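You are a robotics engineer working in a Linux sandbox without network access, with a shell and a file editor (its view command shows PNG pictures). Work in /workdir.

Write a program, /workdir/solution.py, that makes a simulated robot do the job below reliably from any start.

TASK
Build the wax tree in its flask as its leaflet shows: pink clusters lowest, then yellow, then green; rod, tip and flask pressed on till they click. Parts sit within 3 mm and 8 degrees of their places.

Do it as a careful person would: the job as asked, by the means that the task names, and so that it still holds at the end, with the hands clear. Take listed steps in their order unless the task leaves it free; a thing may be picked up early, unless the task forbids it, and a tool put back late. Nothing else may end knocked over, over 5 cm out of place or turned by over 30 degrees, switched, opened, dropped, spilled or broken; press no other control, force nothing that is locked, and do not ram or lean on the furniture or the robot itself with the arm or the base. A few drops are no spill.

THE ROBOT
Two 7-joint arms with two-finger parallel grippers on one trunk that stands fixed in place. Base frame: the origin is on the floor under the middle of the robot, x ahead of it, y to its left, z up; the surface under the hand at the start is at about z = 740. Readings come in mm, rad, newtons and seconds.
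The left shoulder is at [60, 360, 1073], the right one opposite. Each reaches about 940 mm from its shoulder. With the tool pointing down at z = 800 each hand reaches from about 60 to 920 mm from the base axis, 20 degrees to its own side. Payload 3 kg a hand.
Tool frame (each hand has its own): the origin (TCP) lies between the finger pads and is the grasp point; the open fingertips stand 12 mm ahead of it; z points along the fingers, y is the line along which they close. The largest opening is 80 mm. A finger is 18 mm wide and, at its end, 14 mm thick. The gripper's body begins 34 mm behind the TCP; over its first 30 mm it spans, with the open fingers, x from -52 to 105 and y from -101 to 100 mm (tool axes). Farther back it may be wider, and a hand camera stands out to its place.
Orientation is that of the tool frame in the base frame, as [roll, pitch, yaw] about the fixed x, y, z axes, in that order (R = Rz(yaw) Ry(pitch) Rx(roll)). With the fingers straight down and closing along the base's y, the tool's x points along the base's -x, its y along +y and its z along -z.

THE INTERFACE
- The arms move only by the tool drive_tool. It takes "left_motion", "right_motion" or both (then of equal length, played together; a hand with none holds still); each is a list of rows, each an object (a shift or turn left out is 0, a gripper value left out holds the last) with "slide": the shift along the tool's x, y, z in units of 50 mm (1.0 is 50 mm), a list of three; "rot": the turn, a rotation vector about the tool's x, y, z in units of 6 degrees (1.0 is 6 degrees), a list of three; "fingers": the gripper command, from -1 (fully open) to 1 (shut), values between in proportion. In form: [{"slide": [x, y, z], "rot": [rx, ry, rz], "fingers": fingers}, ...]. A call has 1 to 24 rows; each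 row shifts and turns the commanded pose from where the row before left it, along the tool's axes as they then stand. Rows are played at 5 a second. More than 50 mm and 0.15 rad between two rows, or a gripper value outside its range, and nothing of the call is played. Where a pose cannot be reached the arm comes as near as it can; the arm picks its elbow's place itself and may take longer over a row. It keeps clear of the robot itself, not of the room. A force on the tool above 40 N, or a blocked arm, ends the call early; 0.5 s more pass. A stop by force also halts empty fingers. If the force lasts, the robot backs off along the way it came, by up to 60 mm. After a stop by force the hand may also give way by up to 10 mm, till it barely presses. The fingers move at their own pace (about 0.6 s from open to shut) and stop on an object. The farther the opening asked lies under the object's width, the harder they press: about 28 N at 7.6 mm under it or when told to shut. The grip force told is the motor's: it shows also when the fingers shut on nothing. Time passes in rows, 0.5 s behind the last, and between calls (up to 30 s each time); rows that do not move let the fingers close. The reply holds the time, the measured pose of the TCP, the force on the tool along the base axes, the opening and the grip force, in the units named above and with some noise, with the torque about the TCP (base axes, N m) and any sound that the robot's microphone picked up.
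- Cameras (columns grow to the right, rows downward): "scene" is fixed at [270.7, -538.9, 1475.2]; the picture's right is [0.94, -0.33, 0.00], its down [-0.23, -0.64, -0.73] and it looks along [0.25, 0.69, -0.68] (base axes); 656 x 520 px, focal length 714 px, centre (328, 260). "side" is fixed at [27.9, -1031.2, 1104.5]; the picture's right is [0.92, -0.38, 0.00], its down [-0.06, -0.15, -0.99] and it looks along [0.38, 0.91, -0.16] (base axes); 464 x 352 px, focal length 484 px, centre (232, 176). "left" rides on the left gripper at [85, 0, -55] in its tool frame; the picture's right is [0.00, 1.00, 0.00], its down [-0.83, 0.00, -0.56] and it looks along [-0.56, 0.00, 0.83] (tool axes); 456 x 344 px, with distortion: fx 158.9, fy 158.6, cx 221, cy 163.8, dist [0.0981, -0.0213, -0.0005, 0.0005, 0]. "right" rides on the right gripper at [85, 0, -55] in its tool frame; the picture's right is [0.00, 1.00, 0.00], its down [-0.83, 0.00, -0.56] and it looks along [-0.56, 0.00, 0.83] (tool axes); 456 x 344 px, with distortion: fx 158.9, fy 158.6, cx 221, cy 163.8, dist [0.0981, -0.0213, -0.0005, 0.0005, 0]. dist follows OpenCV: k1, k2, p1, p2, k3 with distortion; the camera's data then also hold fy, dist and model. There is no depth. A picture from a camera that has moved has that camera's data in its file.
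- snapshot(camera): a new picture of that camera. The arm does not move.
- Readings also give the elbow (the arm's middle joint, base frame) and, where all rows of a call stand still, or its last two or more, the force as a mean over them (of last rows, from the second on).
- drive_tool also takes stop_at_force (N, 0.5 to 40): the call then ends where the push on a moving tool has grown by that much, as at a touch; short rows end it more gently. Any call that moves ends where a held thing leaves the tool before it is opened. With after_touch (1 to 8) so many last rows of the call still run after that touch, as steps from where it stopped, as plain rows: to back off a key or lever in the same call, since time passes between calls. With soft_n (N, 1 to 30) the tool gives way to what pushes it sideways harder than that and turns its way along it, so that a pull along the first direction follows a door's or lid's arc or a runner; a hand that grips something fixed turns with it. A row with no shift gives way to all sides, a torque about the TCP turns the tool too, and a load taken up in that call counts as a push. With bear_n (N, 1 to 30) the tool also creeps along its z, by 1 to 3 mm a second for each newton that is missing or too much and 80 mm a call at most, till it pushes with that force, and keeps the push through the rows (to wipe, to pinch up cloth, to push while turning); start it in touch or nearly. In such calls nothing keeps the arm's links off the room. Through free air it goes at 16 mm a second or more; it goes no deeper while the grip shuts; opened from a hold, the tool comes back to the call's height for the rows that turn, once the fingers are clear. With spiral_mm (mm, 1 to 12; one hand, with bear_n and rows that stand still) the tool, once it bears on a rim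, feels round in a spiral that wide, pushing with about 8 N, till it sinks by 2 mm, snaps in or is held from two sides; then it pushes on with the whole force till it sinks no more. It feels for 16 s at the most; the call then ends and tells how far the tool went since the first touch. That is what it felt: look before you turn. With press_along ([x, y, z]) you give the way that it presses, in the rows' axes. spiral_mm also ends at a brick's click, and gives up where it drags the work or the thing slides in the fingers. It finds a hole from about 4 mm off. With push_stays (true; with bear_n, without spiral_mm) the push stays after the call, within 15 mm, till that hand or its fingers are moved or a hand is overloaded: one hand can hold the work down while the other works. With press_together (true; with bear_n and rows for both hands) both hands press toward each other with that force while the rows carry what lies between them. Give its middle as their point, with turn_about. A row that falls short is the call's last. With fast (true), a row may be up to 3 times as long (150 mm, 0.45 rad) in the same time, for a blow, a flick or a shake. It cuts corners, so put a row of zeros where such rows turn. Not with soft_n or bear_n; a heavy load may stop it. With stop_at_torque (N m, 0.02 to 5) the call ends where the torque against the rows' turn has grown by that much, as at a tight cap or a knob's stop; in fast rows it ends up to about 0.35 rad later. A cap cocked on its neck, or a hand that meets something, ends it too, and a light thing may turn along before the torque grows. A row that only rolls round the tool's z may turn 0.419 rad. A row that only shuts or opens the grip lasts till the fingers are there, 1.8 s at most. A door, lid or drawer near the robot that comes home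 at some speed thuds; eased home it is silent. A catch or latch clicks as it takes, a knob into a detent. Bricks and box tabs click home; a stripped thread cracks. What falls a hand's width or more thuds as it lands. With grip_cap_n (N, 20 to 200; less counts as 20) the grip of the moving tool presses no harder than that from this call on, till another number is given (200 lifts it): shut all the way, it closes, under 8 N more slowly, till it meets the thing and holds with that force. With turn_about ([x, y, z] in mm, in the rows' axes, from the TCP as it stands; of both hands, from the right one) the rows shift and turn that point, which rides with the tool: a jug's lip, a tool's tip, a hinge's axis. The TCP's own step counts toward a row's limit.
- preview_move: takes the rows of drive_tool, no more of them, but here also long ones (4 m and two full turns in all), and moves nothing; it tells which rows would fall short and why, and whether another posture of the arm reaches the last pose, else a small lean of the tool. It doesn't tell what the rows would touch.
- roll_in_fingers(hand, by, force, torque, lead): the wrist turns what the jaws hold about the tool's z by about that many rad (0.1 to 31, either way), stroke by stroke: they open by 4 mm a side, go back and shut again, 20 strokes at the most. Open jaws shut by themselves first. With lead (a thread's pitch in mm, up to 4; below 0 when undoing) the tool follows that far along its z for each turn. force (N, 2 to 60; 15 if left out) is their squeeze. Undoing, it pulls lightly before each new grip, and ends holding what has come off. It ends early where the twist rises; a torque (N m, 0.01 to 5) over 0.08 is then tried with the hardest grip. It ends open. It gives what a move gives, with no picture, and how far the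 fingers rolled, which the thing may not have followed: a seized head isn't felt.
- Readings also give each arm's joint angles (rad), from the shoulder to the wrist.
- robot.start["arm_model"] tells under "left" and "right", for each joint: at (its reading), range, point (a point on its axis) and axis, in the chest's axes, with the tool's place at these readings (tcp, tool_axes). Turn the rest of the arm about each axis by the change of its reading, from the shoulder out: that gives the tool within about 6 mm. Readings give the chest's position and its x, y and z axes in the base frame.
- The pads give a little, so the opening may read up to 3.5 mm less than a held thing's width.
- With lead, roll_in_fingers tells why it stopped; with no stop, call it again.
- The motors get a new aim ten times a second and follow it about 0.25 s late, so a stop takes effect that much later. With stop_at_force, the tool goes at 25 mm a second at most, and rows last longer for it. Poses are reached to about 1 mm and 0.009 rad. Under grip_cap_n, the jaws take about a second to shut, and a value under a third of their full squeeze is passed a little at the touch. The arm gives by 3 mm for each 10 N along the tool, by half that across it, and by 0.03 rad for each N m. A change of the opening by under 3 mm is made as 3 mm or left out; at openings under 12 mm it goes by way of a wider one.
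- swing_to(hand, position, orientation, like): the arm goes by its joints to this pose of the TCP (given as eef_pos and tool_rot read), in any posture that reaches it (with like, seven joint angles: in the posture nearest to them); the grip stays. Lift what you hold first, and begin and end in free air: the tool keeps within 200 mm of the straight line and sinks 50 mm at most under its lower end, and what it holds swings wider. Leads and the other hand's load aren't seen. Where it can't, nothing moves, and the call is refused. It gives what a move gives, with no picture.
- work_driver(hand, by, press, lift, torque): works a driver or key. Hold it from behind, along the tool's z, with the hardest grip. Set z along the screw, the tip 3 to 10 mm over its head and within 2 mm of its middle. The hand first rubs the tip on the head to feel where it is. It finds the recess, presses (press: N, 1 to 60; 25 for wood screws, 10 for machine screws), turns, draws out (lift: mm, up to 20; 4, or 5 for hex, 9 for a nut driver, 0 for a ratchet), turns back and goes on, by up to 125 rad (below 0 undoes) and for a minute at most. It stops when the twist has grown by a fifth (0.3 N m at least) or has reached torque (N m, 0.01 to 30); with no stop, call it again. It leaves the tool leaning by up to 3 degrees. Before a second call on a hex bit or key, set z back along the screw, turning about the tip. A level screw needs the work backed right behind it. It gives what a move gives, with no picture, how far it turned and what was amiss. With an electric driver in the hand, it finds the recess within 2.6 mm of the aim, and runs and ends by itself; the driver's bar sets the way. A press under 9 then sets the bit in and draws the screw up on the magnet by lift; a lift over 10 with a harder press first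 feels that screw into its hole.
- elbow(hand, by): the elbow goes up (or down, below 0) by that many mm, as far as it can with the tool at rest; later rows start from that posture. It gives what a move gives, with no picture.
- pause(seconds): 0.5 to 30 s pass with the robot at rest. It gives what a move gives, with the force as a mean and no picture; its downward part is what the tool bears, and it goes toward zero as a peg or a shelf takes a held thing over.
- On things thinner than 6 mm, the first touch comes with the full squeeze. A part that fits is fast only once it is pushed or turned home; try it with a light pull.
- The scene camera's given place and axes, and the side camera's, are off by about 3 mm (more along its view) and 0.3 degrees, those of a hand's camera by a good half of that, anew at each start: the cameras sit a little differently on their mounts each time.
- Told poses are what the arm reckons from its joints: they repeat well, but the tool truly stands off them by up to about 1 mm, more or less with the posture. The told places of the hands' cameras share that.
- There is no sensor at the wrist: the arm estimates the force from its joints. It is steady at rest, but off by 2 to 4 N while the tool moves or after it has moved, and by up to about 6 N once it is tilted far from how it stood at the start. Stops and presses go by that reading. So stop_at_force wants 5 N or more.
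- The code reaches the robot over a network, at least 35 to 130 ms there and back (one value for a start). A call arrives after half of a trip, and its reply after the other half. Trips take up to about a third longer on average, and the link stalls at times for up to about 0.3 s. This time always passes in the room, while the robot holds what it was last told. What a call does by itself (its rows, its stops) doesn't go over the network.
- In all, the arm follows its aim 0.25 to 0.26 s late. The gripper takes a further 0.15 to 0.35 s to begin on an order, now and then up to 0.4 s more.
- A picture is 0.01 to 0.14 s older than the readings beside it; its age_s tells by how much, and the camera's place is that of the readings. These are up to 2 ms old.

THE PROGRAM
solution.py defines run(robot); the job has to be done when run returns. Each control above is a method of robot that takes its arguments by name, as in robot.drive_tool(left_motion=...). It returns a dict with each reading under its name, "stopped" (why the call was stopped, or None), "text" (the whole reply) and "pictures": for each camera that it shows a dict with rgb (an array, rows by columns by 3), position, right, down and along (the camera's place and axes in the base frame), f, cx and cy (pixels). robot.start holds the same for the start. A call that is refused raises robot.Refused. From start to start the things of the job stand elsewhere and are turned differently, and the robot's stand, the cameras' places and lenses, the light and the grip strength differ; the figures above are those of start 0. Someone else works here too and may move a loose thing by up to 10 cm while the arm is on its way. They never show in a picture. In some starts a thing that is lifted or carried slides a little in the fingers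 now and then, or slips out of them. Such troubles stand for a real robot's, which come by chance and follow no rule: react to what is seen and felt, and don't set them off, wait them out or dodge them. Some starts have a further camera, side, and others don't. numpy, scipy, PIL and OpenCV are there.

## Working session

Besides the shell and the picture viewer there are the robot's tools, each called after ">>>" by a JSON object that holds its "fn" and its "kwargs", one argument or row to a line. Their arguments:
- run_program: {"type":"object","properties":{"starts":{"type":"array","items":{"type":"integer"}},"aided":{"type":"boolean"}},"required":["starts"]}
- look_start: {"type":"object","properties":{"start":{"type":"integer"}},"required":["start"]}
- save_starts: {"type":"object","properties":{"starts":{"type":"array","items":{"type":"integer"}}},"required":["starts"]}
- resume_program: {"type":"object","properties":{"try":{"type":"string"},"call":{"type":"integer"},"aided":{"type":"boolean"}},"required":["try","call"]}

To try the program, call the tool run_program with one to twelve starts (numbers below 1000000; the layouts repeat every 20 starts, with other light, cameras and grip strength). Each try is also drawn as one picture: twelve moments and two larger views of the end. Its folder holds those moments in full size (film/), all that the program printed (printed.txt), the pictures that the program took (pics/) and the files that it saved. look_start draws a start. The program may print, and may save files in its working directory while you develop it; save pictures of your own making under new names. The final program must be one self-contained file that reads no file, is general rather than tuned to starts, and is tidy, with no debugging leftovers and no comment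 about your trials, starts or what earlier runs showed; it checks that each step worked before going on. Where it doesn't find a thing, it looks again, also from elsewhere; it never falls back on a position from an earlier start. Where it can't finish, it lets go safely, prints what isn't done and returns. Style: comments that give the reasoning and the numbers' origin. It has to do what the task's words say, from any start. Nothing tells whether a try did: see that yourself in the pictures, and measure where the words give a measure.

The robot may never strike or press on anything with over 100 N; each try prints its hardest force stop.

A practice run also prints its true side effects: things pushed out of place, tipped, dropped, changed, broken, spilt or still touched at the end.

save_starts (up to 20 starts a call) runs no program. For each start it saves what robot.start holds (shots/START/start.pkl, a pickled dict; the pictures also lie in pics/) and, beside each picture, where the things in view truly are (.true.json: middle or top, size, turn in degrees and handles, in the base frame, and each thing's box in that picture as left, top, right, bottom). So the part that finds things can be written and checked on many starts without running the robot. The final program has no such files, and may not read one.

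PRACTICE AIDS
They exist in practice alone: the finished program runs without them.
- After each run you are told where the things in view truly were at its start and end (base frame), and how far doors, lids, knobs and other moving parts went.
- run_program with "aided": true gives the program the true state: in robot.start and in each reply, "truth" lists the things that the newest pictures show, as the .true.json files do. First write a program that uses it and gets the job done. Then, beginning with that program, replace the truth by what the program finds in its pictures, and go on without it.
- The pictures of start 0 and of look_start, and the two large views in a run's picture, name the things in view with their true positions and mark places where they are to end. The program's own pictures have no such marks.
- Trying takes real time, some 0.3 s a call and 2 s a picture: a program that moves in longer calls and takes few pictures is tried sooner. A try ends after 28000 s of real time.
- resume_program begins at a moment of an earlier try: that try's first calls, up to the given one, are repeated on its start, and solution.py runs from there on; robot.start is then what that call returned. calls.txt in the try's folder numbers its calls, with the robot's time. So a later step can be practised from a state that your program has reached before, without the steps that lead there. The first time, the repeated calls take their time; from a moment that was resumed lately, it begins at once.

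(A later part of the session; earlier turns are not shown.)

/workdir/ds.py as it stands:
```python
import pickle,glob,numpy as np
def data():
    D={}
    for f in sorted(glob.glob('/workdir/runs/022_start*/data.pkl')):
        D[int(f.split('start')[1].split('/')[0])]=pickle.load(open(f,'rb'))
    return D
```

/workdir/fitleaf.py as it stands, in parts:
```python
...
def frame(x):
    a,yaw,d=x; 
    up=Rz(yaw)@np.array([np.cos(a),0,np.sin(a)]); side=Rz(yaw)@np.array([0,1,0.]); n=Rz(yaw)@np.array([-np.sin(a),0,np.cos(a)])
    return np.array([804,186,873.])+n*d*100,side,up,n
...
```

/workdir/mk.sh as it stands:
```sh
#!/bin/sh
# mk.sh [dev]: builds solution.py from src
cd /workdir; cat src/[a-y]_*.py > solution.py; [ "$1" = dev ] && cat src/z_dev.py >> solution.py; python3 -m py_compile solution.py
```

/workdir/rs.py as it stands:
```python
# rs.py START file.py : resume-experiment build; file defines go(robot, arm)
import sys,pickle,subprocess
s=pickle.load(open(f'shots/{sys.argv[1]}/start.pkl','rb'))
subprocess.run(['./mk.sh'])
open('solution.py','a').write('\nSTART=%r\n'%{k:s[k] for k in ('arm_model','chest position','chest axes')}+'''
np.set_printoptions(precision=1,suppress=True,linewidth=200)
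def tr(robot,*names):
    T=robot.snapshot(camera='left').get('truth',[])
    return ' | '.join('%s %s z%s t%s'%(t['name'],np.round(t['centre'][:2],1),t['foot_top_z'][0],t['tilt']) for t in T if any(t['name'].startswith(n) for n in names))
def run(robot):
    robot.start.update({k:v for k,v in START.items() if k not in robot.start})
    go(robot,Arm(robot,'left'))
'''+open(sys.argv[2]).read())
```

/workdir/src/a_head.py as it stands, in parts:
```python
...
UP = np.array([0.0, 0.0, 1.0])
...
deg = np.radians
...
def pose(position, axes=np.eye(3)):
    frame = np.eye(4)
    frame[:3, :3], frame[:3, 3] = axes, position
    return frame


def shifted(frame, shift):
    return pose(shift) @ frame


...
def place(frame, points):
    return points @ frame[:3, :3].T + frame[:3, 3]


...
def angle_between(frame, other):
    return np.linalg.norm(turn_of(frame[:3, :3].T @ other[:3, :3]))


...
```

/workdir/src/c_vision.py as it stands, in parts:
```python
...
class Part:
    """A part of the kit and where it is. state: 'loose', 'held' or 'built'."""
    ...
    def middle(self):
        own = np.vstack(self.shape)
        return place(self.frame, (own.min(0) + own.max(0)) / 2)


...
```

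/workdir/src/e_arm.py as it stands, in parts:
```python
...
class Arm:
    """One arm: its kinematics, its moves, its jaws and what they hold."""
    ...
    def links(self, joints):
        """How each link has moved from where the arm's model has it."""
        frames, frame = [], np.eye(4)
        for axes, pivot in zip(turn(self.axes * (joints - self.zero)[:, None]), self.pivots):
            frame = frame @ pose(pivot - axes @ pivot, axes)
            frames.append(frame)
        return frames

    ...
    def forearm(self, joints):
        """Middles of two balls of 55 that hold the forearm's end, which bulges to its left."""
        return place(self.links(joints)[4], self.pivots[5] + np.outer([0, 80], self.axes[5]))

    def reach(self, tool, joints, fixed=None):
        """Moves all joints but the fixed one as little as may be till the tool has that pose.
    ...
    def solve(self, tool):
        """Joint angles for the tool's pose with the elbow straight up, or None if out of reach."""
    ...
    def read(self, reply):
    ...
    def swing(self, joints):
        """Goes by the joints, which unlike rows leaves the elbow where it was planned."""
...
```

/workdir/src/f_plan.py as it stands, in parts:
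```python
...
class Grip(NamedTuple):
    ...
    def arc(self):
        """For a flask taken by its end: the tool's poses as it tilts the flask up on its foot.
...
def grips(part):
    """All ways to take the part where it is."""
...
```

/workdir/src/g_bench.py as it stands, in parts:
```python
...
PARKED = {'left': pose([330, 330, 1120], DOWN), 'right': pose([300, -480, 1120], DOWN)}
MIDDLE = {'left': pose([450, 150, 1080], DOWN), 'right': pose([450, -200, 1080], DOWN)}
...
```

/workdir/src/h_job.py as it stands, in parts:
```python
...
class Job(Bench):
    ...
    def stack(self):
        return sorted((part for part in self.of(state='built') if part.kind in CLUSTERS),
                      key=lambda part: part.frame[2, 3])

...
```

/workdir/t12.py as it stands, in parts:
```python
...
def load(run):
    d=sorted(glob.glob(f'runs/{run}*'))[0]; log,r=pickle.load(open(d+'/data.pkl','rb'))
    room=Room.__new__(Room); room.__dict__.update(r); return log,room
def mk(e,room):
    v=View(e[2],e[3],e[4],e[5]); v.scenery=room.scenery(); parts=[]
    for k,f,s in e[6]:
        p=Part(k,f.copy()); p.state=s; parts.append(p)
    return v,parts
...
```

View /workdir/runs/040_start49/film.png

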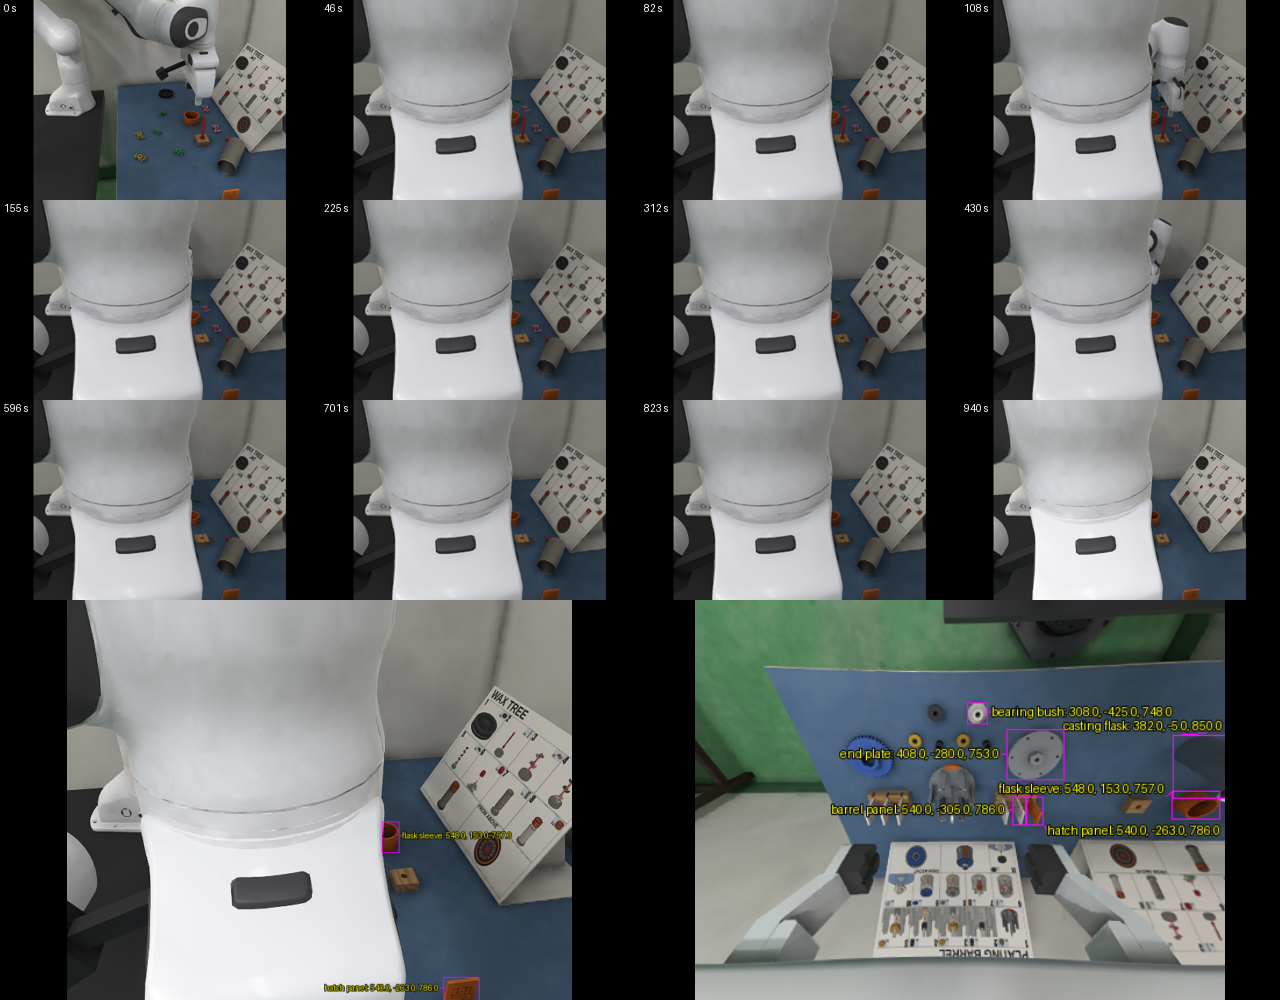

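```bash
cd /workdir; cat tb.py; cat > t23.py <<'E'
exec(open('t12.py').read().split("if __name__")[0])
class R: pass
for run,st,n in (('040_start49',9,604),('040_start47',7,580),('040_start42',2,608),('040_start51',11,647),('040_start53',13,1325),('040_start58',18,705)):
    log,room=load(run)
    r=R(); r.start=pickle.load(open(f'shots/{st}/start.pkl','rb')); arm=Arm(r,'left'); arm.wall=room.walls[0,3]
    e=[e for e in log if e[0]<n][-1]; v,parts=mk(e,room)
    fl=[p for p in parts if p.kind=='flask'][0]
    base=[p for p in parts if p.kind=='base'][0]
    g=min((g for g in grips(fl) if g.arc()),key=lambda g:angle_between(g.tool(),e[3]))
    print(run,'tree',base.frame[:2,3].round(),'flask',fl.middle().round(),'wall',arm.wall,'tool',g.tool()[:3,2].round(2))
    tool=g.tool(); j=arm.solve(shifted(tool,190*UP))
    for s in [shifted(tool,100*UP),tool]+g.arc():
        j=arm.reach(s,j)
        L=arm.links(j)
        print('  ',s[:3,3].round(),j.round(2),'balls',arm.forearm(j).round().tolist(),'elbow',place(L[2],arm.pivots[3]).round())
E
python3 t23.py
```

```text
import glob,time
for f in sorted(glob.glob('/workdir/src/[a-y]_*.py')): exec(compile(open(f).read(),f,'exec'))
from ds import *
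np.set_printoptions(precision=2,suppress=True,linewidth=170)
KIND={'bead':'pink','disc':'yellow','earring':'green','sprue base':'base','sprue rod':'rod','wax tip':'tip','casting':'flask','flask sleeve':'sleeve'}
def tpart(t):
    k=[v for n,v in KIND.items() if t['name'].startswith(n)]
    if not k: return None
    k=k[0]; c=np.array(t['centre'],float); R=turn(deg(t['yaw'])*UP)
    if k=='flask' and t['tilt']>45:
        R=R@turn([0,np.pi/2,0]); return Part(k,pose(c-R[:,2]*63,R))
    return Part(k,pose([c[0],c[1],t['foot_top_z'][0]],R))
def tparts(T): return [p for p in map(tpart,T) if p]
def mkview(o,mount=np.zeros(6)): return View(o[2],pose(*o[4]),o[5],mount)
040_start49 tree [490. 330.] flask [391. -70. 770.] wall 550.0 tool [ 0.    0.42 -0.91]
   [ 390. -121.  872.] [ 1.04  0.57 -0.    1.76 -0.24  1.21 -0.42] balls [[354.0, -135.0, 1093.0], [428.0, -106.0, 1107.0]] elbow [ 182.  154. 1295.]
   [ 390. -121.  772.] [ 1.04  0.75 -0.01  1.73 -0.25  1.05 -0.38] balls [[357.0, -134.0, 994.0], [432.0, -108.0, 1007.0]] elbow [ 201.  123. 1247.]
   [ 391. -109.  800.] [ 0.93  0.57  0.04  2.   -0.18  0.73 -0.46] balls [[352.0, -67.0, 1018.0], [424.0, -32.0, 1024.0]] elbow [ 199.  166. 1295.]
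   [391. -90. 825.] [ 0.76  0.43  0.16  2.24 -0.03  0.41 -0.65] balls [[338.0, -1.0, 1025.0], [402.0, 46.0, 1021.0]] elbow [ 199.  209. 1326.]
   [391. -65. 844.] [ 0.36  0.38  0.54  2.42  0.32  0.14 -1.05] balls [[316.0, 47.0, 1023.0], [356.0, 112.0, 1000.0]] elbow [ 216.  257. 1341.]
   [391. -36. 855.] [-0.29  0.6   1.13  2.54  0.58 -0.1  -1.52] balls [[305.0, 87.0, 1022.0], [309.0, 153.0, 977.0]] elbow [ 280.  349. 1314.]
   [392.  -6. 859.] [-0.66  1.    1.29  2.66  0.43 -0.26 -1.75] balls [[306.0, 144.0, 1004.0], [293.0, 194.0, 944.0]] elbow [ 328.  467. 1226.]
   [392.  25. 855.] [-0.92  1.34  1.23  2.72  0.24 -0.22 -1.94] balls [[311.0, 200.0, 971.0], [283.0, 232.0, 904.0]] elbow [ 311.  564. 1119.]
040_start47 tree [630. 330.] flask [511. 122. 770.] wall 545.0 tool [-0.11  0.41 -0.91]
   [525.  73. 872.] [ 0.64  0.46 -0.01  1.95 -0.29  1.11 -0.49] balls [[490.0, 45.0, 1092.0], [549.0, 97.0, 1108.0]] elbow [ 232.  234. 1321.]
   [525.  73. 772.] [ 0.64  0.66 -0.02  1.92 -0.32  0.94 -0.44] balls [[493.0, 48.0, 993.0], [555.0, 97.0, 1007.0]] elbow [ 268.  207. 1273.]
   [522.  84. 800.] [ 0.51  0.49  0.04  2.15 -0.23  0.65 -0.55] balls [[467.0, 108.0, 1017.0], [522.0, 166.0, 1025.0]] elbow [ 251.  249. 1314.]
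   [516. 103. 825.] [ 0.3   0.36  0.19  2.35 -0.01  0.37 -0.81] balls [[434.0, 161.0, 1026.0], [472.0, 232.0, 1021.0]] elbow [ 235.  289. 1339.]
   [510. 126. 844.] [-0.17  0.33  0.63  2.49  0.45  0.17 -1.32] balls [[403.0, 191.0, 1031.0], [402.0, 267.0, 1004.0]] elbow [ 231.  340. 1351.]
   [502. 154. 855.] [-0.8   0.52  1.19  2.56  0.86  0.05 -1.89] balls [[396.0, 224.0, 1041.0], [355.0, 277.0, 998.0]] elbow [ 243.  438. 1332.]
   [494. 183. 859.] [-1.16  0.87  1.36  2.63  0.88 -0.   -2.22] balls [[393.0, 285.0, 1033.0], [335.0, 311.0, 984.0]] elbow [ 234.  560. 1264.]
   [486. 213. 855.] [-1.39  1.12  1.31  2.66  0.8   0.11 -2.41] balls [[386.0, 351.0, 1002.0], [323.0, 357.0, 953.0]] elbow [ 192.  634. 1193.]
040_start42 tree [451.  -9.] flask [591. 250. 770.] wall 600.0 tool [ 0.    0.71 -0.71]
   [591. 198. 871.] [ 0.5   0.53 -0.01  1.91 -0.71  1.24 -0.65] balls [[537.0, 102.0, 1067.0], [601.0, 136.0, 1102.0]] elbow [ 262.  250. 1305.]
   [591. 198. 771.] [ 0.5   0.74 -0.02  1.85 -0.75  1.12 -0.56] balls [[544.0, 105.0, 971.0], [612.0, 135.0, 1000.0]] elbow [ 300.  229. 1252.]
   [591. 210. 800.] [ 0.36  0.57  0.03  2.01 -0.66  0.89 -0.68] balls [[536.0, 166.0, 1014.0], [598.0, 210.0, 1039.0]] elbow [ 284.  274. 1295.]
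   [591. 229. 825.] [ 0.17  0.44  0.11  2.15 -0.49  0.68 -0.9 ] balls [[523.0, 229.0, 1039.0], [573.0, 289.0, 1055.0]] elbow [ 265.  315. 1323.]
   [591. 254. 844.] [-0.08  0.37  0.26  2.25 -0.18  0.54 -1.25] balls [[508.0, 282.0, 1051.0], [534.0, 358.0, 1051.0]] elbow [ 250.  353. 1338.]
   [592. 283. 856.] [-0.37  0.36  0.47  2.28  0.2   0.53 -1.68] balls [[504.0, 327.0, 1058.0], [496.0, 404.0, 1038.0]] elbow [ 241.  391. 1343.]
   [592. 313. 860.] [-0.64  0.41  0.62  2.25  0.5   0.64 -2.04] balls [[514.0, 383.0, 1059.0], [478.0, 445.0, 1023.0]] elbow [ 240.  433. 1336.]
   [592. 344. 855.] [-0.82  0.52  0.67  2.18  0.64  0.82 -2.27] balls [[525.0, 451.0, 1042.0], [474.0, 494.0, 999.0]] elbow [ 244.  481. 1314.]
040_start51 tree [328. -91.] flask [551. 191. 770.] wall 550.0 tool [-0.    0.57 -0.82]
   [551. 140. 872.] [ 0.58  0.45 -0.01  1.99 -0.55  1.13 -0.64] balls [[499.0, 78.0, 1082.0], [563.0, 118.0, 1109.0]] elbow [ 237.  245. 1322.]
   [551. 140. 772.] [ 0.58  0.66 -0.03  1.95 -0.6   0.98 -0.55] balls [[505.0, 82.0, 984.0], [573.0, 117.0, 1008.0]] elbow [ 277.  220. 1272.]
   [551. 152. 800.] [ 0.43  0.5   0.04  2.12 -0.49  0.74 -0.7 ] balls [[495.0, 144.0, 1018.0], [556.0, 192.0, 1036.0]] elbow [ 262.  264. 1311.]
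   [551. 171. 825.] [ 0.22  0.38  0.15  2.27 -0.27  0.54 -0.97] balls [[478.0, 202.0, 1036.0], [523.0, 268.0, 1041.0]] elbow [ 247.  306. 1335.]
   [551. 195. 844.] [-0.09  0.32  0.38  2.37  0.12  0.42 -1.41] balls [[463.0, 245.0, 1045.0], [476.0, 323.0, 1032.0]] elbow [ 235.  345. 1348.]
   [551. 224. 856.] [-0.44  0.32  0.64  2.4   0.55  0.47 -1.89] balls [[466.0, 285.0, 1055.0], [441.0, 354.0, 1023.0]] elbow [ 229.  385. 1351.]
   [550. 255. 859.] [-0.7   0.38  0.76  2.37  0.81  0.63 -2.24] balls [[480.0, 345.0, 1053.0], [430.0, 393.0, 1013.0]] elbow [ 229.  428. 1344.]
   [550. 285. 855.] [-0.86  0.5   0.76  2.31  0.89  0.83 -2.44] balls [[492.0, 416.0, 1029.0], [431.0, 445.0, 987.0]] elbow [ 237.  478. 1321.]
040_start53 tree [532. 128.] flask [530. -91. 770.] wall 545.0 tool [ 0.61  0.36 -0.71]
   [ 485. -117.  871.] [ 1.03  0.58 -0.02  1.84 -0.99  0.99 -0.91] balls [[357.0, -112.0, 1056.0], [420.0, -132.0, 1101.0]] elbow [ 187.  153. 1291.]
   [ 485. -117.  771.] [ 1.04  0.79 -0.04  1.76 -1.06  0.9  -0.78] balls [[366.0, -115.0, 962.0], [429.0, -144.0, 1002.0]] elbow [ 207.  118. 1235.]
   [ 496. -111.  800.] [ 0.86  0.69  0.06  1.83 -0.87  0.76 -1.02] balls [[403.0, -78.0, 1003.0], [475.0, -85.0, 1037.0]] elbow [ 230.  157. 1265.]
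   [ 512. -101.  825.] [ 0.64  0.64  0.21  1.85 -0.61  0.7  -1.33] balls [[440.0, -44.0, 1030.0], [514.0, -23.0, 1050.0]] elbow [ 253.  195. 1279.]
   [533. -88. 844.] [ 0.42  0.65  0.37  1.8  -0.33  0.75 -1.65] balls [[483.0, -16.0, 1051.0], [548.0, 30.0, 1051.0]] elbow [ 278.  230. 1278.]
   [558. -74. 856.] [ 0.24  0.72  0.5   1.68 -0.1   0.9  -1.9 ] balls [[538.0, 11.0, 1063.0], [588.0, 71.0, 1043.0]] elbow [ 307.  260. 1261.]
   [584. -58. 860.] [ 0.12  0.86  0.57  1.49  0.04  1.13 -2.06] balls [[603.0, 43.0, 1060.0], [637.0, 107.0, 1024.0]] elbow [ 338.  281. 1225.]
   [611. -42. 855.] [ 0.08  1.07  0.61  1.19  0.14  1.41 -2.14] balls [[670.0, 79.0, 1035.0], [689.0, 140.0, 988.0]] elbow [ 365.  289. 1166.]
040_start58 tree [450. 350.] flask [408. 173. 770.] wall 595.0 tool [ 0.36  0.61 -0.71]
   [382. 128. 871.] [ 0.9   0.14 -0.01  2.53 -0.88  1.03 -0.53] balls [[297.0, 70.0, 1071.0], [371.0, 60.0, 1100.0]] elbow [ 139.  263. 1375.]
   [382. 128. 771.] [ 0.9   0.43 -0.04  2.45 -1.01  0.89 -0.33] balls [[313.0, 67.0, 977.0], [388.0, 45.0, 995.0]] elbow [ 192.  200. 1326.]
   [388. 139. 800.] [ 0.75  0.26 -0.04  2.57 -0.94  0.64 -0.53] balls [[331.0, 128.0, 1017.0], [408.0, 124.0, 1038.0]] elbow [ 179.  253. 1358.]
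   [398. 155. 825.] [ 0.59  0.13 -0.03  2.68 -0.67  0.42 -0.91] balls [[337.0, 189.0, 1039.0], [410.0, 217.0, 1055.0]] elbow [ 164.  294. 1376.]
   [410. 176. 844.] [ 0.42  0.05  0.06  2.74 -0.01  0.35 -1.61] balls [[332.0, 218.0, 1051.0], [370.0, 288.0, 1051.0]] elbow [ 149.  315. 1384.]
   [424. 201. 856.] [ 0.3   0.04  0.08  2.68  0.53  0.52 -2.2 ] balls [[365.0, 240.0, 1069.0], [356.0, 318.0, 1052.0]] elbow [ 149.  326. 1386.]
   [440. 228. 860.] [ 0.19  0.1   0.    2.57  0.72  0.8  -2.5 ] balls [[416.0, 291.0, 1074.0], [381.0, 359.0, 1050.0]] elbow [ 173.  338. 1379.]
   [455. 254. 855.] [ 0.08  0.24 -0.06  2.42  0.79  1.09 -2.68] balls [[467.0, 352.0, 1057.0], [418.0, 410.0, 1032.0]] elbow [ 216.  352. 1360.]
```

```bash
cd /workdir; cat > x2.py <<'E'
def go(robot, arm):
    import pickle
    right=Arm(robot,'right'); right.swing(right.solve(PARKED['right']))
    out=[]
    for mid,az,pitch in (((550,190),90,-55),((590,250),90,-45),((500,0),90,-55),((500,100),-90,-45),((550,200),20,-45),((550,100),200,-45),((500,0),0,-55)):
        end=-np.array([np.cos(deg(az)),np.sin(deg(az)),0])
        axes=np.stack([-UP,np.cross(end,-UP),end],1)
        fl=Part('flask',pose(np.array([*mid,770+170])-end*63,axes))
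        g=min((g for g in grips(fl) if g.arc() and g.frame[:3,2]@end>0.9 and abs(g.frame[2,0])>0.999),key=lambda g:abs(g.cost-abs(pitch)/5))
        j=arm.solve(g.tool())
        if j is None: print('no',mid,az); continue
        try:
            arm.go(shifted(arm.tool,max(0,1100-arm.tool[2,3])*UP),30,8)
            arm.swing(arm.solve(shifted(g.tool(),100*UP))); arm.go(g.tool())
            j=arm.joints; rec=[(arm.tool,arm.joints)]
            print(mid,az,pitch)
            for s in g.arc():
                j=j if j is None else arm.reach(s,j)
                arm.go(s,12,within=4); rec.append((arm.tool,arm.joints))
                np.set_printoptions(precision=2)
                print('  ',arm.joints,None if j is None else j,place(arm.links(arm.joints)[2],arm.pivots[3]).round())
        except Retry as e: print('RETRY',e,arm.joints,place(arm.links(arm.joints)[2],arm.pivots[3]).round(),arm.forearm(arm.joints).round())
        out.append(rec)
        arm.swing(arm.solve(MIDDLE['left']))
    pickle.dump(out,open('arcs.pkl','wb'))
    print(arm.limits.T)
E
python3 rs.py 11 x2.py
```

```text
(no output)
```

>>> {"fn": "run_program", "kwargs": {
  "starts": [51],
  "aided": true
}}

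```text
start 51: the program ran to its end; ended at 117 s after 64 calls; force stops 0; side effects: none; picture: runs/041_start51/film.png
truly, at the start (base frame, mm): sprue base middle [531.0, 119.0, 748.0], turned -96.0 degrees; bead cluster middle [384.0, 354.0, 746.0], turned 180.0 degrees; bead cluster middle [329.0, 227.0, 746.0], turned -106.0 degrees; disc cluster middle [448.0, 121.0, 746.0], turned 143.0 degrees; disc cluster middle [653.0, 9.0, 746.0], turned -169.0 degrees; earring cluster middle [480.0, -1.0, 746.0], turned 68.0 degrees; earring cluster middle [342.0, 149.0, 746.0], turned -75.0 degrees; earring cluster middle [306.0, 317.0, 746.0], turned 144.0 degrees; earring cluster middle [418.0, 247.0, 746.0], turned 52.0 degrees; flask sleeve middle [636.0, -136.0, 757.0], turned -105.0 degrees; sprue rod middle [555.0, 20.0, 805.0], turned -90.0 degrees; wax tip middle [554.0, 205.0, 747.0], turned -162.0 degrees; casting flask middle [638.0, 179.0, 770.0], turned 65.0 degrees; hatch panel middle [540.0, -263.0, 786.0], turned 180.0 degrees; barrel panel middle [540.0, -305.0, 786.0], turned 0.0 degrees; barrel panel middle [540.0, -343.0, 786.0], turned 0.0 degrees
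truly, at the end (base frame, mm): sprue base middle [531.0, 119.0, 748.0], turned -96.0 degrees; bead cluster middle [384.0, 354.0, 746.0], turned 180.0 degrees; bead cluster middle [329.0, 227.0, 746.0], turned -106.0 degrees; disc cluster middle [448.0, 121.0, 746.0], turned 143.0 degrees; disc cluster middle [653.0, 9.0, 746.0], turned -169.0 degrees; earring cluster middle [480.0, -1.0, 746.0], turned 68.0 degrees; earring cluster middle [342.0, 149.0, 746.0], turned -75.0 degrees; earring cluster middle [306.0, 317.0, 746.0], turned 144.0 degrees; earring cluster middle [418.0, 247.0, 746.0], turned 52.0 degrees; flask sleeve middle [636.0, -136.0, 757.0], turned -105.0 degrees; sprue rod middle [555.0, 20.0, 805.0], turned -90.0 degrees; wax tip middle [554.0, 205.0, 747.0], turned -162.0 degrees; casting flask middle [638.0, 179.0, 770.0], turned 65.0 degrees; bearing bush middle [308.0, -425.0, 748.0], turned -90.0 degrees; contact ring middle [365.0, -454.0, 746.0], turned -90.0 degrees; shaft spacer middle [375.0, -398.0, 751.0], turned -90.0 degrees
 1365.]
   [ 0.56  0.07  0.09  2.17  0.19  0.81 -1.05] [ 0.55  0.07  0.1   2.17  0.18  0.81 -1.04] [ 144.  298. 1383.]
   [ 0.51 -0.03  0.06  2.3   0.58  0.71 -1.42] [ 0.48 -0.03  0.09  2.3   0.58  0.71 -1.42] [ 121.  320. 1391.]
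   [ 0.48 -0.09 -0.01  2.38  0.99  0.75 -1.81] [ 0.45 -0.09  0.02  2.38  0.99  0.76 -1.82] [ 109.  335. 1395.]
   [ 0.43 -0.09 -0.11  2.44  1.29  0.93 -2.16] [ 0.41 -0.08 -0.08  2.43  1.28  0.93 -2.15] [ 113.  345. 1395.]
(500, 100) -90 -45
   [ 0.32 -0.06  0.05  2.48  0.82  0.69  1.3 ] [ 0.33 -0.06  0.04  2.47  0.82  0.7   1.31] [ 119.  336. 1393.]
   [ 0.32 -0.08  0.12  2.41  0.37  0.74  1.75] [ 0.34 -0.08  0.11  2.41  0.37  0.73  1.75] [ 110.  333. 1395.]
   [-1.07 -0.75  1.45  2.21  0.82  1.19  1.53] None [  32.  138. 1311.]
   [-1.13 -0.88  1.53  2.04  0.65  1.33  1.69] None [  32.  107. 1278.]
   [-1.22 -0.99  1.61  1.83  0.5   1.5   1.79] None [  44.   81. 1242.]
   [-1.32 -1.13  1.7   1.58  0.37  1.69  1.86] None [  68.   59. 1199.]
no (550, 200) 20
(550, 100) 200 -45
   [ 0.34  0.45 -0.01  1.69  0.32  1.44  0.56] [ 0.35  0.45 -0.02  1.69  0.33  1.44  0.56] [ 259.  290. 1322.]
   [ 0.43  0.24 -0.02  1.92  0.2   1.18  0.66] [ 0.45  0.24 -0.04  1.92  0.2   1.18  0.66] [ 203.  297. 1360.]
   [ 0.5   0.08 -0.01  2.13  0.    0.94  0.85] [ 0.53  0.07 -0.04  2.13  0.    0.94  0.84] [ 154.  309. 1382.]
   [ 0.55 -0.06  0.03  2.31 -0.3   0.75  1.13] [ 0.59 -0.06 -0.01  2.31 -0.31  0.76  1.14] [ 114.  325. 1393.]
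   [ 0.54 -0.14  0.12  2.43 -0.71  0.69  1.53] [ 0.6  -0.14  0.06  2.43 -0.71  0.69  1.54] [  87.  332. 1397.]
   [ 0.53 -0.18  0.24  2.5  -1.09  0.76  1.93] [ 0.59 -0.17  0.19  2.5  -1.09  0.77  1.94] [  70.  331. 1398.]
(500, 0) 0 -55
   [ 0.66  0.03  0.1   2.39 -0.5   0.52 -1.97] [ 0.66  0.03  0.09  2.39 -0.5   0.52 -1.98] [ 127.  298. 1387.]
   [ 0.62  0.08  0.1   2.2  -0.09  0.8  -2.37] [ 0.63  0.08  0.09  2.2  -0.09  0.8  -2.36] [ 142.  292. 1382.]
   [ 0.56  0.2   0.1   1.93  0.09  1.15 -2.53] [ 0.58  0.2   0.07  1.93  0.1   1.15 -2.54] [ 178.  277. 1366.]
   [ 0.54  0.41  0.04  1.59  0.22  1.52 -2.62] [ 0.53  0.41  0.05  1.59  0.21  1.51 -2.61] [ 231.  253. 1330.]
   [ 0.46  0.7   0.06  1.14  0.3   1.91 -2.61] [ 0.46  0.7   0.06  1.14  0.31  1.91 -2.61] [ 297.  236. 1261.]
RETRY the left hand stays 12 mm short of its aim [ 0.37  1.17  0.3   0.41  0.24  2.33 -2.44] [ 351.  220. 1125.] [[ 699.   59. 1209.]
 [ 732.  120. 1170.]]
[[-2.86 -1.73 -2.86  0.1  -2.86 -0.58 -3.65]
 [ 2.86  1.73  2.86  3.04  2.86  3.12  2.08]]
```

```bash
cd /workdir; head -24 runs/041_start51/printed.txt
```

```text
(550, 190) 90 -55
   [ 0.45  0.17  0.04  2.11 -0.36  1.06 -0.87] [ 0.45  0.17  0.05  2.11 -0.36  1.06 -0.87] [ 179.  299. 1371.]
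   [ 0.37  0.04  0.02  2.22 -0.11  0.92 -1.12] [ 0.36  0.04  0.03  2.22 -0.1   0.92 -1.11] [ 149.  324. 1385.]
   [ 0.31 -0.04 -0.03  2.29  0.22  0.86 -1.43] [ 0.29 -0.04 -0.01  2.29  0.22  0.86 -1.43] [ 127.  341. 1392.]
   [ 0.27 -0.08 -0.12  2.33  0.56  0.9  -1.76] [ 0.25 -0.08 -0.09  2.32  0.55  0.9  -1.76] [ 116.  354. 1395.]
   [ 0.22 -0.07 -0.21  2.32  0.82  1.04 -2.04] [ 0.2  -0.06 -0.19  2.32  0.82  1.05 -2.04] [ 122.  363. 1394.]
   [ 0.15  0.01 -0.29  2.29  1.01  1.27 -2.27] [ 0.14  0.02 -0.28  2.29  1.02  1.27 -2.27] [ 146.  371. 1388.]
(590, 250) 90 -45
   [ 0.38  0.24  0.04  2.02 -0.53  1.16 -0.87] [ 0.37  0.25  0.05  2.02 -0.53  1.17 -0.87] [ 204.  299. 1360.]
   [ 0.28  0.13  0.04  2.11 -0.3   1.01 -1.08] [ 0.26  0.12  0.05  2.11 -0.3   1.01 -1.09] [ 176.  324. 1376.]
   [ 0.19  0.04  0.01  2.17 -0.    0.93 -1.37] [ 0.17  0.04  0.03  2.17 -0.    0.93 -1.37] [ 153.  342. 1386.]
   [ 0.12  0.01 -0.04  2.2   0.33  0.94 -1.69] [ 0.09  0.01 -0.02  2.19  0.32  0.95 -1.69] [ 145.  353. 1388.]
   [ 0.04  0.03 -0.11  2.17  0.62  1.06 -1.97] [ 0.02  0.03 -0.08  2.18  0.61  1.06 -1.97] [ 152.  365. 1386.]
RETRY stopped in row 4 (left hand): the arm was blocked; the commanded pose is now the measured one [-0.03  0.09 -0.16  2.14  0.8   1.22 -2.17] [ 169.  376. 1381.] [[ 518.  442. 1212.]
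 [ 473.  491. 1167.]]
(500, 0) 90 -55
   [ 0.75  0.38  0.06  1.78 -0.28  1.25 -0.64] [ 0.75  0.38  0.06  1.78 -0.28  1.25 -0.63] [ 199.  223. 1335.]
   [ 0.65  0.21  0.08  1.99 -0.1   1.   -0.78] [ 0.64  0.21  0.09  1.99 -0.1   1.   -0.78] [ 172.  266. 1365.]
   [ 0.56  0.07  0.09  2.17  0.19  0.81 -1.05] [ 0.55  0.07  0.1   2.17  0.18  0.81 -1.04] [ 144.  298. 1383.]
   [ 0.51 -0.03  0.06  2.3   0.58  0.71 -1.42] [ 0.48 -0.03  0.09  2.3   0.58  0.71 -1.42] [ 121.  320. 1391.]
   [ 0.48 -0.09 -0.01  2.38  0.99  0.75 -1.81] [ 0.45 -0.09  0.02  2.38  0.99  0.76 -1.82] [ 109.  335. 1395.]
   [ 0.43 -0.09 -0.11  2.44  1.29  0.93 -2.16] [ 0.41 -0.08 -0.08  2.43  1.28  0.93 -2.15] [ 113.  345. 1395.]
(500, 100) -90 -45
   [ 0.32 -0.06  0.05  2.48  0.82  0.69  1.3 ] [ 0.33 -0.06  0.04  2.47  0.82  0.7   1.31] [ 119.  336. 1393.]
```

```bash
cd /workdir; sed -n 152,260p runs/040_start42/log.txt | cut -c1-170
```

```text
[612 965s]   INHAND flask [ 0.7 -0.2  0.5] tilt 179 59.6 42.0
[614 974s] STOP drive_tool row 8 (left hand): changed by as much as was asked [590.6, 350.9, 855.4] [-1.4, -0.2, -5.4]
[614 974s] RELEASE flask loose tcp [590.6 350.9 855.4] grip 59.6 41.8
[644 1016s] SURVEY 13 missing [] left 585.0 ceil 876.0 876.0
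[655 1036s]   meas tip built xyz ov 0.94 d [-0.1  0.1  0.9] rot [0. 0. 0.] err -0.7 0.3 0.9 yaw 0.0 tilt 0
[661 1044s] TURNS True [0. 1. 3. 2. 1. 2. 1. 1.] err [-1. -1.  2.  0. -0. -0. -1.  0.] match 0.65 far 0.60 without 0.18
[661 1044s] PICK left flask [589.8 350.  803. ] cost 0 w 60.0 z [0.0, 0.0, -1.0]
[665 1049s]   meas flask loose xy ov 0.78 d [-0.2  0.1  0. ] rot [0. 0. 0.] err -0.3 0.2 0.0 yaw 0.0 tilt 180
[670 1055s]   meas flask loose xyz ov 0.80 d [-0.2 -0.2  0.6] rot [0. 0. 0.] err -0.5 -0.0 0.6 yaw 0.0 tilt 180
[673 1060s]   holds 59.6 41.7
[678 1067s]   INHAND flask [-0.7  0.3 -0.2] tilt 180 59.6 42.1
[678 1067s]   meas flask loose xy ov 0.62 d [0.  0.1 0. ] rot [0. 0. 0.] err -0.1 -0.7 0.8 yaw 0.0 tilt 180
[681 1077s] STOP drive_tool row 9 (left hand): changed by as much as was asked [451.5, -9.1, 863.7] [-0.9, -0.2, -3.0]
[682 1077s]   INHAND flask [-0.1 -0.1 -0.1] tilt 180 59.6 41.7
[682 1077s]   meas flask loose xy ov 0.70 d [-0.  -0.1  0. ] rot [0. 0. 0.] err -0.1 -0.0 -0.1 yaw 0.0 tilt 180
[685 1081s] STOP drive_tool row 7 (left hand): changed by as much as was asked [453.8, -8.7, 866.0] [-0.9, -0.9, -3.7]
[686 1081s]   INHAND flask [-0.4  0.4  0.2] tilt 180 59.6 41.6
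[686 1081s]   meas flask loose xy ov 0.68 d [0.1 0.3 0. ] rot [0. 0. 0.] err 0.3 -0.3 0.2 yaw 0.0 tilt 180
[692 1089s] STOP drive_tool row 8 (left hand): changed by as much as was asked [449.3, -9.7, 865.4] [0.5, -2.0, -2.0]
[693 1089s]   INHAND flask [-0.7  0.   0.6] tilt 180 59.6 42.2
[693 1089s]   meas flask loose xy ov 0.71 d [-0.1  0.3  0. ] rot [0. 0. 0.] err -0.4 -0.3 0.6 yaw 0.0 tilt 180
[699 1096s] STOP drive_tool row 7 (left hand): changed by as much as was asked [453.0, -7.4, 866.1] [-0.2, -0.3, -2.1]
[700 1096s]   INHAND flask [-0.5 -0.3  0.3] tilt 180 59.6 42.0
[700 1096s]   meas flask loose xy ov 0.73 d [-0.7 -0.2  0. ] rot [0. 0. 0.] err -1.2 -0.4 0.3 yaw 0.0 tilt 180
[706 1104s] STOP drive_tool row 9 (left hand): changed by as much as was asked [450.0, -11.0, 864.5] [-0.9, 0.2, -2.5]
[707 1104s]   INHAND flask [-0.8 -0.4 -0.3] tilt 179 59.6 41.8
[707 1104s]   meas flask loose xy ov 0.69 d [0.2 0.1 0. ] rot [0. 0. 0.] err -0.5 -0.3 0.7 yaw 0.0 tilt 179
[711 1110s] STOP drive_tool row 8 (left hand): changed by as much as was asked [450.4, -7.3, 865.8] [-0.2, 0.1, -1.6]
[712 1110s]   INHAND flask [-0.  -0.2  0. ] tilt 180 59.6 41.8
[712 1110s]   meas flask loose xy ov 0.69 d [-0. -0.  0.] rot [0. 0. 0.] err -0.2 0.0 0.0 yaw 0.0 tilt 180
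[715 1115s] STOP drive_tool row 8 (left hand): changed by as much as was asked [451.7, -10.4, 864.7] [-0.7, 0.0, -2.8]
[716 1115s]   INHAND flask [-0.3  0.2 -0.1] tilt 180 59.6 41.8
[716 1115s]   meas flask loose xy ov 0.72 d [0. 0. 0.] rot [0. 0. 0.] err 0.1 -0.4 -0.1 yaw 0.0 tilt 180
Step 12 (flask): the flask did not go home
[721 1121s]   INHAND flask [-0.8  0.7 -0.4] tilt 180 59.6 42.0
[723 1130s] STOP drive_tool row 9 (left hand): changed by as much as was asked [449.9, 250.0, 850.0] [-0.6, -0.9, -3.6]
[723 1130s] RELEASE flask loose tcp [449.9 250.  850. ] grip 59.6 42.1
[753 1165s] SURVEY 13 missing [] left 585.0 ceil 881.0 893.0
[765 1187s]   meas tip built xyz ov 0.94 d [ 0.3 -0.   0.9] rot [0. 0. 0.] err -0.4 0.2 0.9 yaw 0.0 tilt 0
[771 1195s] TURNS True [0. 1. 2. 1. 1. 2. 1. 1.] err [-1. -1.  0. -1. -0. -0. -0.  0.] match 0.52 far 0.49 without 0.27
[771 1195s] PICK left flask [450.1 250.9 803. ] cost 0 w 60.0 z [0.0, 0.0, -1.0]
[775 1200s]   meas flask loose xy ov 0.76 d [0.1 0.4 0. ] rot [0. 0. 0.] err 0.1 0.4 0.0 yaw 0.0 tilt 180
[780 1207s]   meas flask loose xyz ov 0.78 d [-0.1 -0.3  0.4] rot [0. 0. 0.] err -0.0 0.0 0.4 yaw 0.0 tilt 180
[783 1212s]   holds 60.3 41.6
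[788 1219s]   INHAND flask [ 0.  -0.2 -0.3] tilt 180 60.3 42.0
[788 1219s]   meas flask loose xy ov 0.62 d [0.4 0.3 0. ] rot [0. 0. 0.] err 0.2 0.5 -0.3 yaw 0.0 tilt 180
[792 1230s] STOP drive_tool row 9 (left hand): changed by as much as was asked [451.7, -8.7, 862.8] [-0.7, -0.4, -4.0]
[793 1230s]   INHAND flask [-0.1 -0.1 -0.5] tilt 180 60.3 41.9
[793 1230s]   meas flask loose xy ov 0.70 d [0.3 0.5 0. ] rot [0. 0. 0.] err 0.1 0.5 -0.5 yaw 0.0 tilt 180
[799 1238s] STOP drive_tool row 8 (left hand): changed by as much as was asked [453.1, -9.0, 864.1] [-0.1, -0.3, -3.3]
[800 1238s]   INHAND flask [ 0.1 -0.1 -0.2] tilt 180 60.3 41.9
[800 1238s]   meas flask loose xy ov 0.70 d [0.1 0.4 0. ] rot [0. 0. 0.] err 0.0 0.5 -0.2 yaw 0.0 tilt 180
[806 1246s] STOP drive_tool row 9 (left hand): changed by as much as was asked [449.8, -8.9, 864.2] [1.0, -0.9, -1.2]
[807 1246s]   INHAND flask [ 0.   0.1 -0.1] tilt 180 60.3 42.2
[807 1246s]   meas flask loose xy ov 0.69 d [0.1 0.4 0. ] rot [0. 0. 0.] err 0.3 0.4 -0.1 yaw 0.0 tilt 180
[813 1254s] STOP drive_tool row 8 (left hand): changed by as much as was asked [453.0, -7.4, 865.2] [0.2, -0.7, -0.9]
[814 1254s]   INHAND flask [-0.3  0.5 -0.1] tilt 180 60.3 42.1
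[814 1254s]   meas flask loose xy ov 0.68 d [0.3 0.5 0. ] rot [0. 0. 0.] err 0.6 -0.0 -0.1 yaw 0.0 tilt 180
[818 1260s] STOP drive_tool row 8 (left hand): changed by as much as was asked [450.7, -10.4, 864.1] [0.2, -1.0, -2.5]
[819 1260s]   INHAND flask [-0.5 -0.2 -0.2] tilt 180 60.3 41.7
[819 1260s]   meas flask loose xy ov 0.71 d [0.3 0.4 0. ] rot [0. 0. 0.] err -0.2 -0.0 -0.2 yaw 0.0 tilt 180
[825 1267s] STOP drive_tool row 9 (left hand): changed by as much as was asked [450.7, -6.9, 865.0] [-0.6, -1.0, -3.8]
[826 1267s]   INHAND flask [ 0.2 -0.4 -0.3] tilt 180 60.3 42.2
[826 1267s]   meas flask loose xy ov 0.69 d [0.2 0.5 0. ] rot [0. 0. 0.] err -0.1 0.9 -0.3 yaw 0.0 tilt 180
[832 1275s] STOP drive_tool row 8 (left hand): changed by as much as was asked [452.8, -11.2, 865.1] [0.2, -0.5, -2.2]
[833 1275s]   INHAND flask [-0.5  0.1 -0.2] tilt 180 60.3 42.6
[833 1275s]   meas flask loose xy ov 0.70 d [0.1 0.4 0. ] rot [0. 0. 0.] err -0.1 -0.1 -0.2 yaw 0.0 tilt 180
Step 12 (flask): the flask did not go home
[838 1283s]   INHAND flask [-0.7  0.3 -0.2] tilt 180 60.3 41.9
[840 1292s] STOP drive_tool row 9 (left hand): changed by as much as was asked [450.1, 249.3, 849.3] [-0.8, -0.9, -3.1]
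[840 1292s] RELEASE flask loose tcp [450.1 249.3 849.3] grip 60.3 41.7
[870 1327s] SURVEY 13 missing [] left 585.0 ceil 881.0 881.0
[881 1348s]   meas tip built xyz ov 0.94 d [-0.4 -0.   0.8] rot [0. 0. 0.] err 0.2 0.2 0.8 yaw 0.0 tilt 0
[887 1356s] TURNS True [0. 1. 2. 2. 1. 2. 1. 0.] err [ 0. -1.  0.  0. -0. -0. -0.  0.] match 0.65 far 0.60 without 0.28
[887 1356s] PICK left flask [450.4 249.4 803. ] cost 0 w 60.0 z [0.0, 0.0, -1.0]
[891 1361s]   meas flask loose xy ov 0.77 d [-0.4  0.5  0. ] rot [0. 0. 0.] err -0.0 -0.1 0.0 yaw 0.0 tilt 180
[896 1368s]   meas flask loose xyz ov 0.77 d [-0.1 -0.4  0.2] rot [0. 0. 0.] err -0.1 -0.5 0.2 yaw 0.0 tilt 180
[899 1373s]   holds 60.3 41.9
[904 1379s]   INHAND flask [ 0.4  0.3 -0.2] tilt 180 60.3 41.7
[904 1379s]   meas flask loose xy ov 0.60 d [-0.4  0.1  0. ] rot [0. 0. 0.] err 0.0 0.3 -0.2 yaw 0.0 tilt 180
[906 1388s] STOP drive_tool row 13 (left hand): changed by as much as was asked [451.0, -8.6, 857.3] [-0.1, -0.9, -1.9]
[909 1394s] heard: snap
[909 1394s] PUSH True calls 3 [451.1  -9.3 856.1]
[909 1394s] RELEASE flask built tcp [451.1  -9.3 856.1] grip 60.3 42.0
[924 1412s]   meas flask built xyz ov 0.76 d [-0.3  0.5  0.2] rot [0. 0. 0.] err -0.1 0.7 0.2 yaw 0.0 tilt 180
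[924 1412s] PICK left sleeve [506.9  78.5 757. ] cost 0 w 5.0 z [0.0, 0.0, -1.0]
[928 1415s]   meas sleeve loose xy ov 0.91 d [ 1.4 -1.1  0. ] rot [0. 0. 0.] err 1.2 -0.6 0.0 yaw 0.0 tilt 0
[933 1426s]   meas sleeve loose xyz ov 0.94 d [-0.8  0.   1.5] rot [0. 0. 0.] err 0.4 -0.6 1.5 yaw 0.0 tilt 0
[936 1431s]   holds 5.3 41.9
[941 1438s]   INHAND sleeve [-0.6  0.2  0. ] tilt 0 5.3 41.9
[941 1438s]   meas sleeve loose xy ov 0.97 d [ 0.  -0.8  0. ] rot [0. 0. 0.] err -0.1 -0.2 -0.0 yaw 0.0 tilt 0
[944 1444s] STOP drive_tool row 14 (left hand): changed by as much as was asked [420.6, -8.9, 886.9] [-1.9, -1.4, 0.6]
[944 1444s] RELEASE sleeve built tcp [420.6  -8.9 886.9] grip 5.3 41.7
[958 1461s]   meas sleeve built xyz ov 0.95 d [-0.4 -0.6  0.3] rot [0. 0. 0.] err -0.5 0.1 0.3 yaw 0.0 tilt 0
The tree stands in its flask.
yaws [0, 1, 1, 1, 0, 1, 0, 0] tilts [0, 0, 0, 0, 0, 0, 0, 0]
rod z746 t0 d0 tip z849 t0 d0 flask z746 t180 d0 sleeve z860 t0 d0
```

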